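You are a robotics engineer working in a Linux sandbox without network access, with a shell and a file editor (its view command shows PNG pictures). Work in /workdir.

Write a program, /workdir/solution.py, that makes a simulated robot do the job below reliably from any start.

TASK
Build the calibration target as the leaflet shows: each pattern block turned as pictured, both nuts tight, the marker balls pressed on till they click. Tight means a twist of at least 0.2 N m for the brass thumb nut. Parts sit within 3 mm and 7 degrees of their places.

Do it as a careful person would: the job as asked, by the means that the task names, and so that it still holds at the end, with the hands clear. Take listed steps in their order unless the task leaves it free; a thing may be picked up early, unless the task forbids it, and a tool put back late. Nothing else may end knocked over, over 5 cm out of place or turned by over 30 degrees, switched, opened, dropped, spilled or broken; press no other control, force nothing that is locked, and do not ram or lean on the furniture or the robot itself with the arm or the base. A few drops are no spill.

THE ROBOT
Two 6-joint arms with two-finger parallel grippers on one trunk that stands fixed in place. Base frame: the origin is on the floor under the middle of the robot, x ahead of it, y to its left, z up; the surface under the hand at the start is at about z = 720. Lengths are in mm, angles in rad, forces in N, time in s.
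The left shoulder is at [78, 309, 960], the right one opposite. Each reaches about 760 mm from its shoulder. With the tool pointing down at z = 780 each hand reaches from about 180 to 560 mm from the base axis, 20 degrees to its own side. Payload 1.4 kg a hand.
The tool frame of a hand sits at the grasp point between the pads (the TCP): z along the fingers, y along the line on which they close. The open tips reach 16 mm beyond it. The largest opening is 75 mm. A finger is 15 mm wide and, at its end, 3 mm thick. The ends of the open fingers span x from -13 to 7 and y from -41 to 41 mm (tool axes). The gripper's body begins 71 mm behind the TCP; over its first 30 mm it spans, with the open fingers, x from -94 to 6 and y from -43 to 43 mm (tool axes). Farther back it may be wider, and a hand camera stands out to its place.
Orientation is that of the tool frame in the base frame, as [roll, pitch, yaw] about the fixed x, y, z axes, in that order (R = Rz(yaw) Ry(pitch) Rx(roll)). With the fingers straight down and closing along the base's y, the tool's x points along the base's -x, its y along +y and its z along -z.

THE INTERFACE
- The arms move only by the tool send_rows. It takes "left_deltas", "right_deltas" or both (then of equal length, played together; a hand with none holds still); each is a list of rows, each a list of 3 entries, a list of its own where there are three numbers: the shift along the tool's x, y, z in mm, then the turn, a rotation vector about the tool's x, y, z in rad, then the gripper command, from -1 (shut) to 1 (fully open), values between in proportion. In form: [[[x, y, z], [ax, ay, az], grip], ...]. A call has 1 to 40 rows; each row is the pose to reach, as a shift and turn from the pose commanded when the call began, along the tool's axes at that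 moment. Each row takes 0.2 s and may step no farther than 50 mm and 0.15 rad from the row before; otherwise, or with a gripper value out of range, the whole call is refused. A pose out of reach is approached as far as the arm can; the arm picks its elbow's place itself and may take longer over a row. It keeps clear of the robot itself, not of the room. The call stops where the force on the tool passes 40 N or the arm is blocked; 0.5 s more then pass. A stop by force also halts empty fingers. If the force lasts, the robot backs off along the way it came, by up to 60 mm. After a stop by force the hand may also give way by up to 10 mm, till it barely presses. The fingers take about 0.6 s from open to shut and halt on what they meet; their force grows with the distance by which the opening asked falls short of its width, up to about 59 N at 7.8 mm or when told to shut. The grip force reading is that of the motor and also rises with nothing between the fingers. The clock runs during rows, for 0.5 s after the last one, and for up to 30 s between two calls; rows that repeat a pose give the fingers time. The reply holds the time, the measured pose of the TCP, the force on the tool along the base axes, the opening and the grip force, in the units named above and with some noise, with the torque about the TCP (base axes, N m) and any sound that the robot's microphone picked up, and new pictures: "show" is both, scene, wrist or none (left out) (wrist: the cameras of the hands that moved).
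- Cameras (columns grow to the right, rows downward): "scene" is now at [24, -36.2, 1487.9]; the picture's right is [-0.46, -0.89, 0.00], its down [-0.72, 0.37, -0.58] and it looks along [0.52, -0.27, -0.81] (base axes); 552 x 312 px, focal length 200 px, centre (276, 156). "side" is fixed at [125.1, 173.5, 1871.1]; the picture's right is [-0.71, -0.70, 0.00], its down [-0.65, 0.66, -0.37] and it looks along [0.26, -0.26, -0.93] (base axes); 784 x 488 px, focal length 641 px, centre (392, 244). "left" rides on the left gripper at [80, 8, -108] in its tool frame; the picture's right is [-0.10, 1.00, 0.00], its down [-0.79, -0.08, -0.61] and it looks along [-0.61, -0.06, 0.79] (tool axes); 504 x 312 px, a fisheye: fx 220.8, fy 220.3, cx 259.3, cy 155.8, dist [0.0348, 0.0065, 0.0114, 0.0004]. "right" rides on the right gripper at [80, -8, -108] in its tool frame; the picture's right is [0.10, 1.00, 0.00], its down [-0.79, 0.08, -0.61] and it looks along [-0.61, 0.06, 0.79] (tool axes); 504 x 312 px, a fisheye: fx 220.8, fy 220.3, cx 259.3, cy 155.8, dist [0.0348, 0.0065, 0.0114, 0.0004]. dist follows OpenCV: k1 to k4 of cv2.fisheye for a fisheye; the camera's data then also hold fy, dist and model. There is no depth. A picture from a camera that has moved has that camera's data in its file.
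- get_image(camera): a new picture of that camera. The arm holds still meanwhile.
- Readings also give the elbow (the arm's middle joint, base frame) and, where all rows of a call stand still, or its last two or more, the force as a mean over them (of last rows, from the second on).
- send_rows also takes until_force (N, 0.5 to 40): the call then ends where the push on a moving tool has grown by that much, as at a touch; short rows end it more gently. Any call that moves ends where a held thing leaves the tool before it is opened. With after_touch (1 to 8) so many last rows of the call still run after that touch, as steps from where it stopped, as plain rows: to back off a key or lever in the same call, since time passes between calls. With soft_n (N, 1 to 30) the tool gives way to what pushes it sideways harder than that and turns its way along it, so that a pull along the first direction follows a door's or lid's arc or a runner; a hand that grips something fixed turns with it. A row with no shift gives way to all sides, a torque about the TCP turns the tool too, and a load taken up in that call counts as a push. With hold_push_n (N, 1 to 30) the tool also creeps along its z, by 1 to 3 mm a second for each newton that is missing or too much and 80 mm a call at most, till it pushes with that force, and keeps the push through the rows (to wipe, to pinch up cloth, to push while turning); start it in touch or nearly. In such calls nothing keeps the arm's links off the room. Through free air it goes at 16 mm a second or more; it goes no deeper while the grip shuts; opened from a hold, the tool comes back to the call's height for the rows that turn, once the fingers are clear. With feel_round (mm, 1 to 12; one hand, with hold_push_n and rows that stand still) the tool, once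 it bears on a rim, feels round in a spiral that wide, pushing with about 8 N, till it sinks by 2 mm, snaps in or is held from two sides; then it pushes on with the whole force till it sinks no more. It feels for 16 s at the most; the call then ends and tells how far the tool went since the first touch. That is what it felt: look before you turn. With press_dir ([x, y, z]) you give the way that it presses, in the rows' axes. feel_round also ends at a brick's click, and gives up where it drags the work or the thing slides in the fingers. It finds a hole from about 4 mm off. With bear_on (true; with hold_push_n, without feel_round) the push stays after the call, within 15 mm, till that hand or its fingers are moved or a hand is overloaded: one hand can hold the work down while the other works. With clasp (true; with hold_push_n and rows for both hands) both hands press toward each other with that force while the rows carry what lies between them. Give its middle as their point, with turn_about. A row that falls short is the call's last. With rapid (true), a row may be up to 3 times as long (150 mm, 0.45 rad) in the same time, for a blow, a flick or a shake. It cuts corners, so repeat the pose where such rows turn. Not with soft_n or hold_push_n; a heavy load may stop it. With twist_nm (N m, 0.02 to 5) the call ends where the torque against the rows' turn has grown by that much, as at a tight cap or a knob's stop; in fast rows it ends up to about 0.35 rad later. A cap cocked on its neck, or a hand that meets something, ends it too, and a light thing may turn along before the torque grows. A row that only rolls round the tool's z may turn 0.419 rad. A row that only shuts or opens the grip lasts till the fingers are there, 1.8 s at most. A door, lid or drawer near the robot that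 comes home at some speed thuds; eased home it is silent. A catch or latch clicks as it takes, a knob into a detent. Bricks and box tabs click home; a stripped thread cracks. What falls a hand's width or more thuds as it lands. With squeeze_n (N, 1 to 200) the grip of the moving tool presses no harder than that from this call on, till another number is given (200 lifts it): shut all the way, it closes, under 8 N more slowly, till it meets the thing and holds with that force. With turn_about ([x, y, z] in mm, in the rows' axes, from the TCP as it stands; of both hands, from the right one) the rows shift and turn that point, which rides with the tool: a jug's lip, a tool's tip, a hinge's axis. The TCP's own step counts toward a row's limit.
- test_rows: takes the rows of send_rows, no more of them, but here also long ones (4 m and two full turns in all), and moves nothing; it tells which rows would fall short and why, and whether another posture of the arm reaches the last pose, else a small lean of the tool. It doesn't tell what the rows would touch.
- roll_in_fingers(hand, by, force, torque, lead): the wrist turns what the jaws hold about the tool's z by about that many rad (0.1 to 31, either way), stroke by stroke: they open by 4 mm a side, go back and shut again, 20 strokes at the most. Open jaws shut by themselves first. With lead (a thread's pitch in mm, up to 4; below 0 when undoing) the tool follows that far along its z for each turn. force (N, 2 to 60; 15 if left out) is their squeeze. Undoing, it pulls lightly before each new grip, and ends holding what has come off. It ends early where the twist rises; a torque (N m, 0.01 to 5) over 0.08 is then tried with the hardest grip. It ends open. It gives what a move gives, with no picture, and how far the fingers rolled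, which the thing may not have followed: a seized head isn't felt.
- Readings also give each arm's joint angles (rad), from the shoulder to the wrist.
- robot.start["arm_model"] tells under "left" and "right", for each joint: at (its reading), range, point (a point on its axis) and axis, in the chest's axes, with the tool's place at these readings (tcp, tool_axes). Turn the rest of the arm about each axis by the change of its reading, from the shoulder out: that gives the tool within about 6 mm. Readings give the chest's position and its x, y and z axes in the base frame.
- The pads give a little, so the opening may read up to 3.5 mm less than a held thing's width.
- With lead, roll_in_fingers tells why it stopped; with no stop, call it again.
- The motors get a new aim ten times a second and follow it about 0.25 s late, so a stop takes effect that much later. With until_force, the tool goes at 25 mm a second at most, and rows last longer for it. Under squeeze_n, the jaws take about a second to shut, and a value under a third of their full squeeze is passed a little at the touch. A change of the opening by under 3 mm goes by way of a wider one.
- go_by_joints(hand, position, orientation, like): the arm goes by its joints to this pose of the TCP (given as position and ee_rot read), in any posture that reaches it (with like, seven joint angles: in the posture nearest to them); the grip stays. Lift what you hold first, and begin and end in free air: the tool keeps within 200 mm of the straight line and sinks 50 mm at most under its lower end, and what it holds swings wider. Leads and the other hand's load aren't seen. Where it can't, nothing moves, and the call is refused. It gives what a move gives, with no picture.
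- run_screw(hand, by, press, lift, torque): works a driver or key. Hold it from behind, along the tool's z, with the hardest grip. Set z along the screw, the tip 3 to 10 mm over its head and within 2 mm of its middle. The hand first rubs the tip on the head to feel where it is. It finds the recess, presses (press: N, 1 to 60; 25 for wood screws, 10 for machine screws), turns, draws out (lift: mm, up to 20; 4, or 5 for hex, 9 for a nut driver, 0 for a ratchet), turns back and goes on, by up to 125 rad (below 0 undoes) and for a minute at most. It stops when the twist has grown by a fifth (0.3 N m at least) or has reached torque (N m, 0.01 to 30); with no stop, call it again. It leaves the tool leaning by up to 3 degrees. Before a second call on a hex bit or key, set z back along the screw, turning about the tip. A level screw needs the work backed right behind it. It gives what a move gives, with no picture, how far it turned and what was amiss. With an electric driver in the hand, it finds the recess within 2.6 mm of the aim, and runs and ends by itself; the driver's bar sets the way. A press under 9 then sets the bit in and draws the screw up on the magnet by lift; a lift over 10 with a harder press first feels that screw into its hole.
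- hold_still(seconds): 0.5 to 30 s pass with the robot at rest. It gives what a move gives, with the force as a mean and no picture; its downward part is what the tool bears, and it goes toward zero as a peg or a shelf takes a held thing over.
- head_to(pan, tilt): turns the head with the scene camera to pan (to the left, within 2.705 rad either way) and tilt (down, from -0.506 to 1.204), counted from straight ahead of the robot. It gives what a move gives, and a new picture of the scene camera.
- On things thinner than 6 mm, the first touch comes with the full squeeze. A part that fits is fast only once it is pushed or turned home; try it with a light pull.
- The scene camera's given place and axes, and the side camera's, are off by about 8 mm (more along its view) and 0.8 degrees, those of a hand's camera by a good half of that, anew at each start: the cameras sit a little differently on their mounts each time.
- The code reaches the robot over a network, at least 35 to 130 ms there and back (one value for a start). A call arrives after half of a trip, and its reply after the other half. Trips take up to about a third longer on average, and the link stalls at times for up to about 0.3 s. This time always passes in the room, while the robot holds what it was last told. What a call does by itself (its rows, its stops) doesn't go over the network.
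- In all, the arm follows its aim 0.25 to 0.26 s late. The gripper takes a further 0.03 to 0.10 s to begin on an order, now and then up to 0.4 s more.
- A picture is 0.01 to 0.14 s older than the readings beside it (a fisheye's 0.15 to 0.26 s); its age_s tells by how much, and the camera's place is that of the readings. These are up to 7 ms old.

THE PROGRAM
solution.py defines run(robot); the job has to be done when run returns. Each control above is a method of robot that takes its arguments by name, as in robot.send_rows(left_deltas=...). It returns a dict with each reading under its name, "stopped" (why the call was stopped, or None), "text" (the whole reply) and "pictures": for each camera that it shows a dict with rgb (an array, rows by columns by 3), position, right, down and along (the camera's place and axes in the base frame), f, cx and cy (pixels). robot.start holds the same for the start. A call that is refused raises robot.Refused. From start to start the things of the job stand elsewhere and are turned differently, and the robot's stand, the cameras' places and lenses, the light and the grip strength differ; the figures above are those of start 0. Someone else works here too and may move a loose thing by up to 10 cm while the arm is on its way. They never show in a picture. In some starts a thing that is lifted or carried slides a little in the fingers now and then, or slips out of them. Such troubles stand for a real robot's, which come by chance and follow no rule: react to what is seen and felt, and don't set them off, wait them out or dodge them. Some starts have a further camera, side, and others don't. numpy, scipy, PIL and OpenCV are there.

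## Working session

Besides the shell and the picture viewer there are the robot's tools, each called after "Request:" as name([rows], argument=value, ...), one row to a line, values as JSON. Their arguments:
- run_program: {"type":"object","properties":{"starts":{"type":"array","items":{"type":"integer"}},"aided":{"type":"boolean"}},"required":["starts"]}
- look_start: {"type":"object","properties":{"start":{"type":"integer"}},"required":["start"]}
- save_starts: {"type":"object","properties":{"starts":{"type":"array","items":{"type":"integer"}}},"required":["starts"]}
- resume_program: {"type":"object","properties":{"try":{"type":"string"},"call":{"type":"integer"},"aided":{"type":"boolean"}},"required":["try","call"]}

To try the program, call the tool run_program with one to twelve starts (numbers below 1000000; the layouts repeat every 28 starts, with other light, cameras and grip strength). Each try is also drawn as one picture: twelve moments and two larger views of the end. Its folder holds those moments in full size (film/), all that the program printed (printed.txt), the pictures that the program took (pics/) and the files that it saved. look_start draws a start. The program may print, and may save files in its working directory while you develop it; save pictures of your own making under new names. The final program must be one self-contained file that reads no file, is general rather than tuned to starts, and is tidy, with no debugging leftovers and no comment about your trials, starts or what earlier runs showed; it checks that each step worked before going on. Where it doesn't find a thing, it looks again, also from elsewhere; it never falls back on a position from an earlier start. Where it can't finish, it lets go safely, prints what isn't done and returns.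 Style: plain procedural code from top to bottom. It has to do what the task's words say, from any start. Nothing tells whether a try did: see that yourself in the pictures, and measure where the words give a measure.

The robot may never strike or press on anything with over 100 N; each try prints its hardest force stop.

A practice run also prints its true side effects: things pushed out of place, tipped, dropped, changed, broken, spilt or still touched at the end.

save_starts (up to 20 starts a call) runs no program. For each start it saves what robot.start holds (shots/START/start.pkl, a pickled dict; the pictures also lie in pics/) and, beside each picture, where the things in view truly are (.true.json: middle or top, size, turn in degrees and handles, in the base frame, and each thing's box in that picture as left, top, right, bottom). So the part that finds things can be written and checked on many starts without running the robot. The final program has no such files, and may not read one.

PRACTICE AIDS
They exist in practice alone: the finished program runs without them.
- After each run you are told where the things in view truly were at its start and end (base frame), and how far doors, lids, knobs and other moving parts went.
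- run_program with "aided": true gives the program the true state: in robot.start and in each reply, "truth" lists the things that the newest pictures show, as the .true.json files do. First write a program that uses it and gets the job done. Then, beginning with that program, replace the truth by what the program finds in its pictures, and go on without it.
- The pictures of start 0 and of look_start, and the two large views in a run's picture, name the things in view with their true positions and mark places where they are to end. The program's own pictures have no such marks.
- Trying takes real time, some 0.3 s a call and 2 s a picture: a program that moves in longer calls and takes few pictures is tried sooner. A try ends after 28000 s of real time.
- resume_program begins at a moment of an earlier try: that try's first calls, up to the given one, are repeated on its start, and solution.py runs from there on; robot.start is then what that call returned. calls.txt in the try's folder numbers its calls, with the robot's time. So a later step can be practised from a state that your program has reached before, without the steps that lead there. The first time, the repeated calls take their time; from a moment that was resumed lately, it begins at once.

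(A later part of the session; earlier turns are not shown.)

```bash
cd /workdir; cat src/a_geo.py src/b_shapes.py src/c_kit.py
```

```text
"""Builds the calibration target with two soft arms, guided by the cameras on their hands.

Lengths are in mm and angles in rad. A pose is a 4 x 4 matrix in the base frame; a thing's
frame lies in the middle of its underside.
"""
from itertools import product
from types import SimpleNamespace as Record

import cv2
import numpy as np
from scipy.linalg import block_diag
from scipy.spatial import ConvexHull
from scipy.spatial.transform import Rotation

TABLE = 720.0
SIDE = {"left": 1.0, "right": -1.0}
X, Y, Z = np.eye(3)
job = Record()


# ---------------------------------------------------------------- poses

def rx(a):
    c, s = np.cos(a), np.sin(a)
    return np.array([[1, 0, 0], [0, c, -s], [0, s, c]])


def ry(a):
    c, s = np.cos(a), np.sin(a)
    return np.array([[c, 0, s], [0, 1, 0], [-s, 0, c]])


def rz(a):
    c, s = np.cos(a), np.sin(a)
    return np.array([[c, -s, 0], [s, c, 0], [0, 0, 1]])


def pose(R, p=(0, 0, 0)):
    T = np.eye(4)
    T[:3, :3] = R
    T[:3, 3] = p
    return T


def shift(p):
    return pose(np.eye(3), p)


def on_table(x, y, yaw):
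    return pose(rz(yaw), [x, y, TABLE])


def inv(T):
    return pose(T[:3, :3].T, -T[:3, :3].T @ T[:3, 3])


def apply(T, P):
    return np.asarray(P, float) @ T[:3, :3].T + T[:3, 3]


def twist(v):
    return pose(cv2.Rodrigues(np.array(v[3:], float))[0], v[:3])


def untwist(T):
    return np.r_[T[:3, 3], Rotation.from_matrix(T[:3, :3]).as_rotvec()]


def yaw_of(T):
    return np.arctan2(T[1, 0] - T[0, 1], T[0, 0] + T[1, 1])


def lean_of(T):
    return np.arccos(np.clip(T[2, 2], -1, 1))


def wrap(a):
    return (a + np.pi) % (2 * np.pi) - np.pi


def norm(v):
    return np.linalg.norm(v, axis=-1)


def slopes(f, x, step=1e-4):
    """Jacobian of f at x."""
    base = f(x)
    return np.array([(f(x + step * e) - base) / step for e in np.eye(len(x))]).T


# ---------------------------------------------------------------- the arms' geometry

UPPER_ARM, FOREARM, WRIST = 264.0, np.hypot(245.0, 60.0), 74.0
FOREARM_BEND = np.arctan2(60.0, 245.0)
WRIST_TO_TOOL = np.array([44.0, 0, 166.3])
JOINT_LOW = np.array([-2.55, -1.536, 0.24, -1.536, -1.536, -2.059])
JOINT_HIGH = np.array([2.55, 2.059, 3.054, 1.536, 1.536, 2.059])
DOWN = np.diag([-1.0, 1.0, -1.0])


def shoulder(hand):
    return np.array([60.0, 300 * SIDE[hand], 960.0])


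def joints_of(reply, hand):
    """Joint readings as turns about the z, y, y, y, x and z axes."""
    q, s = reply[hand + "_joint angles"], SIDE[hand]
    return np.array([-s * q[0], q[1], q[3], q[4], s * (q[5] - np.pi / 2), s * q[6]])


def forward(hand, q):
    pitch, fore = q[1] + q[2] + q[3], q[1] + q[2] - FOREARM_BEND
    out = 20 + UPPER_ARM * np.sin(q[1]) + FOREARM * np.sin(fore) + WRIST * np.sin(pitch)
    up = UPPER_ARM * np.cos(q[1]) + FOREARM * np.cos(fore) + WRIST * np.cos(pitch)
    R = rz(q[0]) @ ry(pitch - np.pi) @ rx(q[4]) @ rz(q[5]) @ DOWN
    return pose(R, shoulder(hand) + rz(q[0]) @ [out, 0, up] + R @ WRIST_TO_TOOL)


def backward(hand, T):
    """Joint angles for a tool pose; out of reach, the elbow comes out straight."""
    R = T[:3, :3]
    w = T[:3, 3] - R @ WRIST_TO_TOOL - shoulder(hand)
    swing = np.arctan2(w[1], w[0])
    M = rz(-swing) @ R @ DOWN
    lean = np.arctan2(M[0, 2], M[2, 2])
    out, up = np.hypot(w[0], w[1]) - 20 + WRIST * np.sin(lean), w[2] + WRIST * np.cos(lean)
    bend = np.arccos(np.clip((out ** 2 + up ** 2 - UPPER_ARM ** 2 - FOREARM ** 2) / (2 * UPPER_ARM * FOREARM), -1, 1))
    upper = np.arctan2(out, up) - np.arctan2(FOREARM * np.sin(bend), UPPER_ARM + FOREARM * np.cos(bend))
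    elbow = bend + FOREARM_BEND
    return np.array([swing, upper, elbow, lean + np.pi - upper - elbow,
                     -np.arcsin(np.clip(M[1, 2], -1, 1)), np.arctan2(M[1, 0], M[1, 1])])


def room_to_move(q):
    """How far (rad) a posture is from the joints' ends and from a straight elbow."""
    return min((q - JOINT_LOW).min(), (JOINT_HIGH - q).min(), (q[2] - FOREARM_BEND) / 4)


def tool_pose(p, heading, tilt):
    """The tool at p, its fingers tilted from straight down toward the heading."""
    return pose(rz(heading) @ ry(-tilt) @ DOWN, p)


def bearing(hand, p):
    return np.arctan2(p[1] - shoulder(hand)[1], p[0] - shoulder(hand)[0])


# ---------------------------------------------------------------- shapes

COLOURS = {
    "table": (125, 128, 130), "plate": (125, 128, 130), "black": (28, 28, 30), "steel": (190, 190, 195),
    "white": (190, 192, 192), "green": (25, 110, 60), "orange": (185, 90, 30), "purple": (115, 70, 165),
    "yellow": (175, 145, 25), "brass": (140, 105, 30), "lime": (125, 165, 35), "wood": (150, 110, 65),
    "red": (140, 30, 30), "blue": (30, 65, 145), "pearl": (175, 177, 177),
}
NAMES = list(COLOURS)
PALETTE = np.array(list(COLOURS.values()), float)


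def shape(kind, colour, centre, size, **more):
    half = np.array(size, float) / 2
    return Record(kind=kind, colour=NAMES.index(colour), centre=np.array(centre, float), half=half,
                  radius=norm(half), **more)


def solid(colour, corners):
    """The convex body with these corners."""
    corners = np.array(corners, float)
    centre = (corners.min(0) + corners.max(0)) / 2
    corners -= centre
    planes = np.unique(ConvexHull(corners).equations.round(7), axis=0)
    touch = (np.abs(corners @ planes[:, :3].T + planes[:, 3]) < 1e-3).astype(int)
    lines = corners[np.argwhere(np.triu(touch @ touch.T >= 2, 1))]
    if np.ptp(corners[:, 2]) < 1:
        lines = lines[lines[:, :, 2].min(1) > 0]
    return shape("solid", colour, centre, np.ptp(corners, axis=0), planes=planes, lines=lines)


def box(colour, x, y, low, high, length, width):
    return solid(colour, list(product((x - length / 2, x + length / 2), (y - width / 2, y + width / 2), (low, high))))


def tube(colour, x, y, low, high, outer, inner=0.0):
    return shape("tube", colour, (x, y, (low + high) / 2), (outer, outer, high - low), bore=inner / 2)


def sphere(colour, x, y, z, diameter):
    return shape("sphere", colour, (x, y, z), [diameter] * 3)


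def hit(part, eye, d):
    """Distance along each ray to a shape; inf for a miss."""
    o, h = eye - part.centre, part.half
    if part.kind == "sphere":
        b = d @ o
        q = b * b - o @ o + h[0] ** 2
        return np.where((q > 0) & (b < 0), -b - np.sqrt(np.abs(q)), np.inf)
    if part.kind == "solid":
        rate = d @ part.planes[:, :3].T + 1e-12
        t = -(part.planes[:, :3] @ o + part.planes[:, 3]) / rate
        near, far = np.where(rate < 0, t, -np.inf).max(1), np.where(rate > 0, t, np.inf).min(1)
        return np.where((near < far) & (near > 0), near, np.inf)
    flat, rise = d[:, 0] ** 2 + d[:, 1] ** 2 + 1e-12, d[:, 2] + 1e-12
    middle = -(d[:, :2] @ o[:2]) / flat
    q = middle ** 2 - (o[:2] @ o[:2] - h[0] ** 2) / flat
    near = np.maximum(middle - np.sqrt(np.abs(q)), -o[2] / rise - h[2] / np.abs(rise))
    far = np.minimum(middle + np.sqrt(np.abs(q)), -o[2] / rise + h[2] / np.abs(rise))
    bore = np.sqrt(np.maximum(q - (h[0] ** 2 - part.bore ** 2) / flat, 0))
    near = np.where(np.abs(near - middle) < bore, middle + bore, near)
    return np.where((q > 0) & (near < far) & (near > 0), near, np.inf)


def cast(camera, bodies, d):
    """Distance, colour and body that each of a camera's rays meets first. Bodies are pairs of pose and shapes."""
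    depth, colour, owner = np.full(len(d), np.inf), np.zeros(len(d), int), np.full(len(d), -1)
    for n, (T, shapes) in enumerate(bodies):
        local = inv(T) @ camera
        eye, ways = local[:3, 3], d @ local[:3, :3].T
        for part in shapes:
            to = part.centre - eye
            clear = to @ to - part.radius ** 2
            near = np.flatnonzero(ways @ to > np.sqrt(clear)) if clear > 0 else np.arange(len(d))
            if len(near):
                t = hit(part, eye, ways[near])
                first = t < depth[near]
                depth[near[first]], colour[near[first]], owner[near[first]] = t[first], part.colour, n
    return depth, colour, owner


def distance_to(bodies, P):
    """Distance of each point from the nearest shape, below zero inside it."""
    nearest = np.full(len(P), np.inf)
    for T, shapes in bodies:
        local = apply(inv(T), P)
        for part in shapes:
            o = local - part.centre
            if part.kind == "sphere":
                gap = norm(o) - part.half[0]
            elif part.kind == "solid":
                gap = (o @ part.planes[:, :3].T + part.planes[:, 3]).max(1)
            else:
                gap = np.maximum(np.hypot(o[:, 0], o[:, 1]) - part.half[0], np.abs(o[:, 2]) - part.half[2])
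            nearest = np.minimum(nearest, gap)
    return nearest


def shape_edges(part, eye, focal):
    """Points about two pixels apart along a shape's edges and outlines, with their tangents."""
    o, h = eye - part.centre, part.half
    step = 2.0 * norm(o) / focal
    lines, circles = [], []
    if part.kind == "solid":
        lines = part.lines
    elif part.kind == "tube":
        circles = [(Z * z, X, Y, r) for z in (-h[2], h[2]) for r in (h[0], part.bore) if r > 0]
        spread = np.arccos(min(1.0, h[0] / max(np.hypot(o[0], o[1]), 1e-6)))
        rims = [rz(np.arctan2(o[1], o[0]) + s * spread) @ X * h[0] for s in (-1, 1)]
        lines = [(p - Z * h[2], p + Z * h[2]) for p in rims]
    else:
        u = np.cross(o, [0.01, 0.02, 1.0])
        v = np.cross(o, u)
        share = h[0] ** 2 / (o @ o)
        circles = [(o * share, u / norm(u), v / norm(v), h[0] * np.sqrt(max(1 - share, 0)))]
    points, tangents = [], []
    for a, b in lines:
        length = np.sqrt((b - a) @ (b - a))
        n = int(length / step)
        points.append((a + b) / 2 + (np.arange(n) - (n - 1) / 2)[:, None] * (b - a) * (step / length))
        tangents.append(np.ones((n, 1)) * (b - a) / length)
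    for middle, u, v, r in circles:
        n = max(8, int(2 * np.pi * r / step))
        a = np.arange(n)[:, None] * (2 * np.pi / n)
        points.append(middle + r * (np.cos(a) * u + np.sin(a) * v))
        tangents.append(np.cos(a) * v - np.sin(a) * u)
    return part.centre + np.concatenate(points), np.concatenate(tangents)


# ---------------------------------------------------------------- the kit, as the leaflet shows it

DECK = 14.0
PATTERNS = {"green": "111100100", "white": "010010111", "orange": "111100111",
            "purple": "001111001", "yellow": "001011111"}
POCKETS = [(-58.0, 92.0 - 46 * k) for k in range(5)]
SOCKETS = [("blue", 44.0, 104.0), ("red", 66.0, 60.0), ("black", 46.0, 16.0),
           ("red", 42.0, -66.0), ("blue", 66.0, -106.0)]
RING = (62.0, -28.0)
STUDS = [(-8.0, 88.0), (-8.0, -88.0)]
STUD_TOP = 40.0
SHAFT = {"black": 105.0, "blue": 80.0, "red": 55.0}
PIN = 7.0
RACK_ORDER = ["black", "blue", "blue", "red", "red"]
RACK_PITCH, RACK_ROW, RACK_TOP = 53.0, 32.0, 10.0


def plate_shapes():
    shapes = [box("plate", 0, 0, 0, DECK, 170, 250), tube("black", *RING, DECK, DECK + 6, 34, 27.3)]
    for (x, y), s in product(POCKETS, (-18, 18)):
        shapes += [box("black", x + s, y, DECK, DECK + 8, 3, 39), box("black", x, y + s, DECK, DECK + 8, 33, 3)]
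    shapes += [tube("black", x, y, DECK, DECK + 21, 21, 12.8) for _, x, y in SOCKETS]
    return shapes + [tube("plate", x, y, DECK, STUD_TOP, 6) for x, y in STUDS]


def rack_shapes():
    holders = [tube("wood", RACK_ROW, k * RACK_PITCH, RACK_TOP, RACK_TOP + 17, 23) for k in range(-2, 3)]
    return [box("wood", 0, 0, 0, RACK_TOP, 114, 260)] + holders


def part_shapes(kind, colour):
    if kind == "bar":
        stripes = [box("black", 0, 20 * k, 14, 14.2, 16, 10) for k in range(-3, 4)]
        holes = [tube("black", 0, y, 14, 14.02, 7.4) for _, y in STUDS]
        return [box(colour, 0, 0, 0, 14, 22, 204)] + stripes + holes
    if kind == "block":
        cells = [box("black", (1 - k // 3) * 7.8, (1 - k % 3) * 7.8, 24, 24.2, 7.81, 7.81)
                 for k in range(9) if PATTERNS[colour][k] == "1"]
        return [box(colour, 0, 0, 0, 24, 31.4, 31.4)] + cells
    if kind == "nut":
        return [tube(colour, 0, 0, 4.7, 15, 24.5, 6), tube(colour, 0, 0, 0, 4.7, 14, 6)]
    if kind == "level":
        return [tube(colour, 0, 0, 0, 18, 25)]
    if kind == "post":
        return [tube(colour, 0, 0, 0, SHAFT[colour], 12), tube("plate", 0, 0, SHAFT[colour], SHAFT[colour] + PIN, 4.5)]
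    return [sphere(colour, 0, 0, 18, 22), tube("black", 0, 0, 0, 10.5, 16)]


def finger_shapes(side):
    """One finger, in the tool's axes from the middle of its pad."""
    tip = [(-7.2, 0, 14.7), (-7.2, 2.6, 14.7), (4.7, 0, 17.5), (6, 0, 16.7), (6, 2.6, 16.7)]
    knuckle = [(6, 0, -10.6), (6, 7.5, -10.6), (-28.7, 0.8, -10.6), (-28.7, 7.5, -10.6)]
    root = [(6, 25.9, -55.5), (6, 2.5, -68), (6, 26, -68), (-77, 2.5, -68), (-77, 26, -68)]
    return [solid("black", np.array(corners) * [1, side, 1]) for corners in (tip + knuckle, knuckle + root)]


FINGERS = {side: finger_shapes(side) for side in (-1, 1)}


def finger_bodies(T, gap):
    return [(T @ shift(Y * side * gap / 2), shapes) for side, shapes in FINGERS.items()]
```

```bash
cd /workdir; cat src/d_vis.py src/e_arm.py
```

```text
# ---------------------------------------------------------------- fitting shapes to pictures

def project(view, P):
    """Pixels of points that are given in the camera's frame."""
    x, y, z = P[..., 0], P[..., 1], P[..., 2]
    if view.dist is None:
        s = 1 / np.maximum(z, 1e-3)
    else:
        r = np.maximum(np.hypot(x, y), 1e-9)
        a = np.minimum(np.arctan2(r, z), 1.5)
        k, b = view.dist, a * a
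        s = a * (1 + b * (k[0] + b * (k[1] + b * (k[2] + b * k[3])))) / r
    return view.centre + view.focal * np.stack([x * s, y * s], -1)


def rays(view, uv):
    """Unit rays through pixels, in the camera's frame."""
    flat = (np.asarray(uv, float) - view.centre) / view.focal
    r = np.maximum(norm(flat), 1e-9)
    if view.dist is None:
        a = np.arctan(r)
    else:
        g = np.linspace(0, 1.5, 600)
        a = np.interp(r, g * np.polyval(np.r_[view.dist[::-1], 1], g * g), g)
    return np.concatenate([flat * (np.sin(a) / r)[..., None], np.cos(a)[..., None]], -1)


def sample(image, uv):
    flat = uv.reshape(-1, 2).astype(np.float32)
    n = len(flat)
    flat = np.concatenate([flat, np.zeros((-n % 512 + 512, 2), np.float32)]).reshape(-1, 512, 2)
    out = cv2.remap(image, flat, None, cv2.INTER_LINEAR, borderMode=cv2.BORDER_REPLICATE)
    return out.reshape((-1,) + image.shape[2:])[:n].reshape(uv.shape[:-1] + image.shape[2:])


def make_view(picture):
    """A picture with its colours balanced on the grey table, and the mask of its usable pixels."""
    axes = Rotation.from_matrix(np.array([picture["right"], picture["down"], picture["along"]]).T)
    view = Record(pose=pose(axes.as_matrix(), picture["position"]), dist=picture.get("dist"),
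                  centre=np.array([picture["cx"], picture["cy"]]) - 0.5,
                  focal=np.array([picture["f"], picture.get("fy", picture["f"])]))
    rgb = np.asarray(picture["rgb"], np.float32)
    rows, columns = np.indices(rgb.shape[:2])
    free = (rows > 2) & (rows < rgb.shape[0] - 3) & (columns > 2) & (columns < rgb.shape[1] - 3)
    if view.dist is not None:
        across, down = (columns - view.centre[0]) / view.focal[0], (rows - view.centre[1]) / view.focal[1]
        free &= (np.hypot(across, down) < 1.18) & ((down < 0.21) | (np.abs(across) > 0.78))
    view.free = free.astype(np.float32)
    spots = np.array(list(product(range(280, 660, 10), range(-450, 460, 10), [TABLE])))
    uv = project(view, apply(inv(view.pose), spots))
    greys = sample(rgb, uv[sample(view.free, uv) > 0.99])
    greys = greys if len(greys) > 50 else rgb[free]
    greys = greys[greys.sum(1) > 0.55 * np.percentile(greys.sum(1), 75)]
    view.image = cv2.GaussianBlur(rgb * (PALETTE[0] / np.median(greys, 0)).astype(np.float32), (0, 0), 0.6)
    return view


def visible_edges(view, T, shapes, others):
    """The edge points of a body that show in a view: places, image normals and the colours on both sides."""
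    local = inv(view.pose) @ T
    eye = inv(local)[:3, 3]
    P, tangent = (np.concatenate(a) for a in zip(*[shape_edges(part, eye, view.focal[0]) for part in shapes]))
    uv = project(view, apply(local, P))
    keep = sample(view.free, uv) > 0.99
    P, tangent, uv = P[keep], tangent[keep], uv[keep]
    along = project(view, apply(local, P + 0.05 * tangent)) - uv
    normal = along[:, ::-1] * [1, -1] / np.maximum(norm(along), 1e-9)[:, None]
    probes = rays(view, (uv + np.array([-1.6, -0.15, 0.15, 1.6])[:, None, None] * normal).reshape(-1, 2))
    depth, colour, owner = (a.reshape(4, -1) for a in cast(view.pose, [(T, shapes)] + others, probes))
    keep = (colour[0] == colour[1]) & (colour[2] == colour[3]) & (colour[1] != colour[2]) \
        & (colour[1:3].max(0, initial=0) > 1) & (depth[1:3].min(0, initial=np.inf) > norm(P - eye) - 3)
    return Record(P=P[keep], normal=normal[keep], behind=colour[1, keep], ahead=colour[2, keep],
                  outward=1.0 * (owner[1, keep] == 0) - (owner[2, keep] == 0))


def find_edges(view, uv, edges, reach):
    """Offset along each normal to the best matching colour step, and how far that step can be trusted."""
    t = np.arange(-reach - 1.0, reach + 1.01, 0.5)
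    profile = sample(view.image, uv[:, None] + t[:, None] * edges.normal[:, None])
    change = PALETTE[edges.ahead] - PALETTE[edges.behind]
    axis = change - 0.75 * change.mean(1, keepdims=True)
    level = np.einsum("ntc,nc->nt", profile, axis / np.sum(axis * change, 1, keepdims=True))
    slope = level[:, 4:] - level[:, :-4] + level[:, 3:-1] - level[:, 1:-3]
    t = t[2:-2]
    peak = (slope[:, 1:-1] >= slope[:, :-2]) & (slope[:, 1:-1] > slope[:, 2:])
    score = np.where(peak, slope[:, 1:-1], 0) * (1 - 0.5 * (t[1:-1] / reach) ** 2)
    k, n = score.argmax(1) + 1, np.arange(len(uv))
    a, b, c = slope[n, k - 1], slope[n, k], slope[n, k + 1]
    offset = t[k] + 0.25 * np.clip((a - c) / np.minimum(a - 2 * b + c, -1e-9), -1, 1)
    return offset, np.where(score.max(1) > 0, np.clip((b - 0.15) / 0.35, 0, 1), 0)


def measure_edges(view, T, shapes, others, reach):
    """For each edge point: its motion in the picture per twist of the body, its offset there and the trust in that."""
    edges = visible_edges(view, T, shapes, others)
    if not len(edges.P):
        return np.zeros((0, 7)), np.zeros(0), np.zeros(0)
    local = inv(view.pose) @ T
    Q = apply(local, edges.P)
    uv = project(view, Q)
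    g = np.stack([np.sum((project(view, Q + 0.01 * local[:3, k]) - uv) * edges.normal, 1) for k in range(3)], 1) / 0.01
    return (np.c_[g, np.cross(edges.P, g), edges.outward],) + find_edges(view, uv, edges, reach)


def fit_body(views, prior, shapes, others, spread, reaches=(8, 5, 3, 2, 2), start=None):
    """Fits a body's pose to the edges in the views; spread is the prior pose's covariance, in the body's frame."""
    T, stiff = prior if start is None else start, block_diag(np.linalg.inv(spread), 1 / 0.4 ** 2)
    for reach in reaches:
        J, offset, trust = (np.concatenate(a) for a in zip(*[measure_edges(v, T, shapes, others, reach) for v in views]))
        if len(J) < 6:
            return Record(pose=T, info=np.zeros((6, 6)), share=0.0, count=0, swell=0)
        back, step = np.r_[untwist(inv(T) @ prior), 0], np.zeros(7)
        for scale in (reach, reach / 2, reach / 3, reach / 4):
            weight = trust / (1 + ((offset - J @ step) / scale) ** 2) ** 2 / (0.3 * reach) ** 2
            info = J.T @ (J * weight[:, None])
            step = np.linalg.solve(info + stiff, J.T @ (weight * offset) + stiff @ back)
        T = T @ twist(step[:6])
    good = (trust > 0.3) & (np.abs(offset - J @ step) < 0.8)
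    return Record(pose=T, info=info[:6, :6], share=good.mean(), count=int(good.sum()), swell=step[6])


def likely_starts(view, T, shapes, others, span, count):
    """Poses, up to span pixels from T in the picture, at which the body's edges match best."""
    edges = visible_edges(view, T, shapes, others)
    if len(edges.P) < 6:
        return [T]
    some = slice(None, None, len(edges.P) // 300 + 1)
    change = (PALETTE[edges.ahead] - PALETTE[edges.behind])[some]
    axis = change - 0.75 * change.mean(1, keepdims=True)
    axis /= np.sum(axis * change, 1, keepdims=True)
    soft = cv2.GaussianBlur(view.image, (0, 0), 1.3)
    Q, normal = apply(inv(view.pose) @ T, edges.P[some]), edges.normal[some]
    across = np.cross(Y, Q.mean(0))
    down = np.cross(Q.mean(0), across)
    steps = np.arange(-(span // 3), span // 3 + 1) * 3 / view.focal[0]
    turns = Rotation.from_rotvec([a * across / norm(across) + b * down / norm(down)
                                  for a, b in product(steps, steps)]).as_matrix()
    uv = project(view, Q @ turns.transpose(0, 2, 1))
    rise = np.sum((sample(soft, uv + 2 * normal) - sample(soft, uv - 2 * normal)) * axis, -1)
    score = np.clip(rise, -0.5, 0.5).mean(1).reshape(len(steps), -1).astype(np.float32)
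    peaks = np.flatnonzero(score >= cv2.dilate(score, np.ones((3, 3))))
    best = peaks[np.argsort(-score.ravel()[peaks])[:count]]
    return [view.pose @ pose(turns[k]) @ inv(view.pose) @ T for k in best]


# ---------------------------------------------------------------- where the hands truly are

CAMERA_MOUNT = {"left": [80.2, 7.73, -107.3, -0.4965, -0.547, 1.6014],
                "right": [79.47, -8.01, -106.97, -0.5337, -0.4834, 1.4151]}
ARM_ERRORS = [0.015, 0.02, 0.03, 0.05, 0.05, 0.05, 0.02, 0.02, 0.03, 2, 2, 2, 0.01, 0.01, 0.01]
SLOT = {"left": slice(0, 15), "right": slice(15, 30), "plate": slice(30, 33), "rack": slice(33, 36)}
JOINT_PLAY = np.array([0.004, 0.001, 0.001, 0.002, 0.003, 0.003])
JOINT_LAG = np.array([0.003, 0.012, 0.0, 0.0, 0.0, 0.0])
JOINT_STIFFNESS = np.array([80e3, 80e3, 80e3, 10e3, 10e3, 10e3])


def true_pose(hand, q, errors):
    """The tool's pose at joint readings q, given the joints' offsets, their sag and the tool's own offset."""
    e = errors[SLOT[hand]]
    wrist = np.sin(q[1] + q[2] + q[3])
    elbow = np.sin(q[1] + q[2] - FOREARM_BEND) + 0.3 * wrist
    sag = np.r_[0, e[6:9] * [(elbow + 1.6 * np.sin(q[1])) / 2, elbow, wrist], 0, 0]
    return forward(hand, q + e[:6] + sag) @ twist(e[9:])


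def joints_for(arm, T):
    """The joint readings at which the tool truly is at T."""
    goal = backward(arm.name, T)
    q = goal.copy()
    if room_to_move(goal) > 0:
        for _ in range(2):
            q += goal - backward(arm.name, true_pose(arm.name, q, job.errors))
    return q


def place_of(thing):
    return thing.local if thing.on is None else place_of(thing.on) @ thing.local


def put(thing, T, on=None):
    """Notes that a thing is at T and moves with what it is on."""
    thing.on, thing.local = on, T if on is None else inv(place_of(on)) @ T


def take_readings(reply):
    job.reply = reply
    for arm in job.arms.values():
        R = Rotation.from_euler("xyz", reply[arm.name + "_ee_rot"]).as_matrix()
        arm.joints = backward(arm.name, pose(R, reply[arm.name + "_position"]))
        arm.local = true_pose(arm.name, arm.joints, job.errors)
        arm.gap = reply[arm.name + "_finger_gap"]


def set_up(robot):
    job.robot, job.things = robot, []
    job.errors, job.doubt = np.zeros(36), np.diag(np.r_[ARM_ERRORS, ARM_ERRORS, np.zeros(6)] ** 2)
    job.arms = {hand: Record(name=hand, on=None, mount=twist(CAMERA_MOUNT[hand]), opening=75.0,
                             lag=JOINT_LAG.copy(), lead=np.zeros(6)) for hand in SIDE}
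    take_readings(robot.start)
    for arm in job.arms.values():
        arm.command = forward(arm.name, arm.joints)


# ---------------------------------------------------------------- moving

def between(A, B, share):
    turn = untwist(inv(A) @ B)
    return A @ twist(turn * share)


def send(arm, postures, **options):
    """Plays joint postures as rows of a fifth of a second; too long a step is split up."""
    poses, last = [], arm.command
    for q in postures:
        T = forward(arm.name, q)
        step = untwist(inv(last) @ T)
        n = int(max(norm(step[:3]) / 48, norm(step[3:]) / 0.14)) + 1
        poses += [between(last, T, (k + 1) / n) for k in range(n)]
        last = T
    for first in range(0, len(poses), 40):
        steps = [untwist(inv(arm.command) @ T) for T in poses[first:first + 40]]
        rows = [[v[:3].tolist(), v[3:].tolist(), arm.opening / 37.5 - 1] for v in steps]
        take_readings(job.robot.send_rows(**{arm.name + "_deltas": rows}, **options))
        arm.command = poses[first:first + 40][-1]
        if job.reply["stopped"]:
            arm.command = forward(arm.name, arm.joints)
            return False
    return True


def follow(arm, postures, rest=3, **options):
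    """Runs through postures, leading each joint by the angle that its friction holds it back."""
    rows, anchor = [], arm.joints.copy()
    for q in postures:
        moved = np.abs(q - anchor) > 0.0007
        arm.lead = np.where(moved, np.sign(q - anchor), arm.lead)
        anchor = np.where(moved, q, anchor)
        rows.append(q + arm.lead * arm.lag)
    return send(arm, rows + rows[-1:] * rest, **options)


def line(arm, A, B, step):
    way = untwist(inv(A) @ B)
    n = int(max(norm(way[:3]), 300 * norm(way[3:])) / step) + 1
    return [joints_for(arm, between(A, B, (k + 1) / n)) for k in range(n)]


def glide(arm, T, step=10.0, rest=3, **options):
    return follow(arm, line(arm, arm.local, T, step), rest, **options)


def swing(arm, T, rest=3):
    """Goes to T by the joints, easing in and out."""
    goal = joints_for(arm, T)
    way = untwist(inv(arm.local) @ T)
    n = int(max(norm(way[:3]) / 30, norm(way[3:]) / 0.09)) + 2
    shares = (1 - np.cos(np.pi * np.arange(1, n + 1) / n)) / 2
    return follow(arm, [arm.joints + (goal - arm.joints) * s for s in shares], rest)


def set_fingers(arm, opening, **options):
    arm.opening = float(np.clip(opening, 0, 75))
    return send(arm, [backward(arm.name, arm.command)], **options)
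```

```bash
cd /workdir; cat src/f_see.py src/g_find.py
```

```text
# ---------------------------------------------------------------- looking

def look(arm):
    view = make_view(job.robot.get_image(camera=arm.name)["pictures"][arm.name])
    view.arm, view.joints, view.pose = arm, arm.joints, arm.local @ arm.mount
    return view


def bodies_but(*left_out):
    bodies = [(place_of(t), t.shapes) for t in job.things if not any(t is other for other in left_out)]
    return bodies + [body for arm in job.arms.values() for body in finger_bodies(arm.local, arm.gap)]


def moved_shapes(shapes, by):
    return [Record(**{**vars(part), "centre": part.centre + by}) for part in shapes]


def calibrate_mount(arm, views):
    """Finds the camera's place on the hand from the outlines of the open fingers."""
    shapes = [part for side in FINGERS for part in moved_shapes(FINGERS[side], Y * side * arm.gap / 2)]
    nominal = twist(CAMERA_MOUNT[arm.name])
    views = [Record(**{**vars(view), "pose": nominal}) for view in views]
    fit = fit_body(views, np.eye(4), shapes, [], np.diag([4, 4, 4, 0.005, 0.005, 0.005]) ** 2, (18, 12, 8, 5, 3, 2, 2))
    arm.mount = inv(fit.pose) @ nominal
    return fit


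def sighting(view, thing, errors, play=0.0):
    """The plate's or rack's pose in a camera's frame, as the estimated errors have it."""
    camera = true_pose(view.arm.name, view.joints + play, errors) @ view.arm.mount
    return inv(camera) @ on_table(*errors[SLOT[thing.kind]])


def sighting_doubt(view, thing, seen):
    """A sighting's miss, its Jacobian by the estimated errors, and its covariance from the joints' play."""
    H = slopes(lambda e: untwist(inv(seen) @ sighting(view, thing, e)), job.errors)
    G = slopes(lambda play: untwist(inv(seen) @ sighting(view, thing, job.errors, play)), np.zeros(6)) * JOINT_PLAY
    return untwist(inv(seen) @ sighting(view, thing, job.errors)), H, G @ G.T + np.diag([0.3] * 3 + [0.001] * 3) ** 2


def loosen(thing, distance, turn):
    """Allows for the plate or rack having moved."""
    slot = SLOT[thing.kind]
    job.doubt[slot, slot] += np.diag([distance, distance, turn]) ** 2


def learn_from(view, thing, fit):
    """Kalman update of the arm's errors and the landmark's place."""
    seen = inv(view.pose) @ fit.pose
    miss, H, noise = sighting_doubt(view, thing, seen)
    total = H @ job.doubt @ H.T + noise + 2 * np.linalg.inv(fit.info + 1e-6 * np.eye(6))
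    gain = job.doubt @ H.T @ np.linalg.inv(total)
    fit.surprise = np.sqrt(miss @ np.linalg.solve(total, miss))
    job.errors = job.errors - gain @ miss
    job.doubt = job.doubt - gain @ total @ gain.T
    take_readings(job.reply)
    view.pose = true_pose(view.arm.name, view.joints, job.errors) @ view.arm.mount
    fit.pose = view.pose @ seen


def see_landmark(view, thing, learn=True):
    """Fits the plate or the rack near where it is expected."""
    seen = sighting(view, thing, job.errors)
    _, H, noise = sighting_doubt(view, thing, seen)
    spread = 4 * (H @ job.doubt @ H.T + noise)
    prior, others = view.pose @ seen, bodies_but(thing)
    span = np.sqrt(np.trace(spread[:3, :3])) / norm(seen[:3, 3]) * view.focal[0]
    starts = likely_starts(view, prior, thing.shapes, others, int(min(span, 45)), 4) if span > 9 else [prior]
    fit = max((fit_body([view], prior, thing.shapes, others, spread, start=T) for T in starts), key=lambda f: f.count * f.share)
    fit.surprise = 0
    fit.good = fit.share > 0.55 and fit.count > 100
    if fit.good:
        if learn:
            learn_from(view, thing, fit)
        put(thing, fit.pose)
    return fit


def new_thing(kind, colour, T, on=None):
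    shapes = {"plate": plate_shapes, "rack": rack_shapes}[kind]() if kind in SLOT else part_shapes(kind, colour)
    thing = Record(kind=kind, colour=colour, shapes=shapes)
    put(thing, T, on)
    job.things.append(thing)
    return thing


STANDING = np.diag([8, 8, 1.5, 0.006, 0.006, 0.15]) ** 2
HELD = np.diag([3, 2, 3, 0.03, 0.06, 0.03]) ** 2


def see_part(views, thing, spread, reaches=(8, 5, 3, 2, 2)):
    fit = fit_body(views, place_of(thing), thing.shapes, bodies_but(thing), spread, reaches)
    fit.good = fit.share > 0.5 and fit.count > 12
    if fit.good:
        put(thing, fit.pose, thing.on)
    return fit


# ---------------------------------------------------------------- searching the table

CELL = 2.0
WHOLE_TABLE = (150, 880, -660, 660)


def hue_and_strength(rgb):
    a, b = rgb[..., 0] - (rgb[..., 1] + rgb[..., 2]) / 2, (rgb[..., 1] - rgb[..., 2]) * 0.866
    return np.arctan2(b, a), np.hypot(a, b) / (rgb.max(-1) + 15)


def likeness(view, colour):
    """How much each pixel looks like a colour, from 0 to 1."""
    hue, strength = hue_and_strength(view.image)
    own_hue, own_strength = hue_and_strength(np.array(COLOURS[colour], float))
    if own_strength > 0.2:
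        like = np.clip(2.5 * strength / own_strength - 0.5, 0, 1) * np.exp(-(wrap(hue - own_hue) / 0.3) ** 4)
    else:
        light = view.image.max(-1)
        around = cv2.medianBlur(np.clip(light[::4, ::4], 0, 255).astype(np.uint8), 17)
        ratio = light / np.clip(cv2.resize(around, light.shape[::-1]), 85, 255)
        like = np.clip((0.8 - ratio) / 0.3 if colour == "black" else (ratio - 1.04) / 0.15, 0, 1)
        like *= np.clip((0.45 - strength) / 0.2, 0, 1)
    return like.astype(np.float32)


def table_map(views, colours, height, area):
    """The colours that the views show at a height over the table, as seen from straight above."""
    cells = np.stack(np.meshgrid(np.arange(*area[:2], CELL), np.arange(*area[2:], CELL), indexing="ij"), -1)
    points = np.dstack([cells, np.full(cells.shape[:2], TABLE + height)])
    total, weights = np.zeros((len(colours),) + cells.shape[:2]), 0.02
    for view in views:
        Q = apply(inv(view.pose), points)
        uv = project(view, Q)
        weight = sample(view.unhidden, uv) * (300 / norm(Q)) ** 3
        total += [weight * sample(likeness(view, colour), uv) for colour in colours]
        weights = weights + weight
    return cells, (total / weights).astype(np.float32)


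def stamp(shapes, lying):
    """A body seen from above: its colours, a kernel for each, and the height of what shows."""
    n = int(max(norm(apply(lying, part.centre)[:2]) + part.radius for part in shapes) / CELL) + 5
    span = np.arange(-n, n + 1) * CELL
    ways = np.array(list(product(span, span, [-1e4])))
    depth, colour, _ = cast(shift(Z * 1e4), [(lying, shapes)], ways / norm(ways)[:, None])
    height = 1e4 - np.median(depth[colour > 1])
    colour = colour.reshape(len(span), -1)
    near = cv2.dilate((colour > 1).astype(np.uint8), cv2.getStructuringElement(cv2.MORPH_ELLIPSE, (11, 11)))
    shown = [k for k in np.unique(colour) if k > 1]
    kernels = [(colour == k) - near * (colour == k).sum() / near.sum() for k in shown]
    return [NAMES[k] for k in shown], [(k / np.sum(k * k) / len(shown)).astype(np.float32) for k in kernels], height


def candidates(views, shapes, yaws, area=WHOLE_TABLE, lying=np.eye(4), blur=1.0):
    """Scores and poses on the table at which the views look like a body, the best first."""
    colours, kernels, height = stamp(shapes, lying)
    cells, maps = table_map(views, colours, height, area)
    maps = [cv2.GaussianBlur(m, (0, 0), blur) for m in maps]
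    best, best_yaw = np.zeros_like(maps[0]), np.zeros_like(maps[0])
    for yaw in yaws:
        turn = cv2.getRotationMatrix2D((len(kernels[0]) // 2,) * 2, np.degrees(yaw), 1)
        score = sum(cv2.filter2D(m, -1, cv2.warpAffine(k, turn, k.shape), borderType=cv2.BORDER_CONSTANT)
                    for m, k in zip(maps, kernels))
        best_yaw[score > best] = yaw
        best = np.maximum(best, score)
    peaks = np.argwhere((best >= cv2.dilate(best, np.ones((11, 11)))) & (best > 0.04))
    found = [(best[i, j], on_table(*cells[i, j], best_yaw[i, j]) @ lying) for i, j in peaks]
    return sorted(found, key=lambda entry: -entry[0])
```

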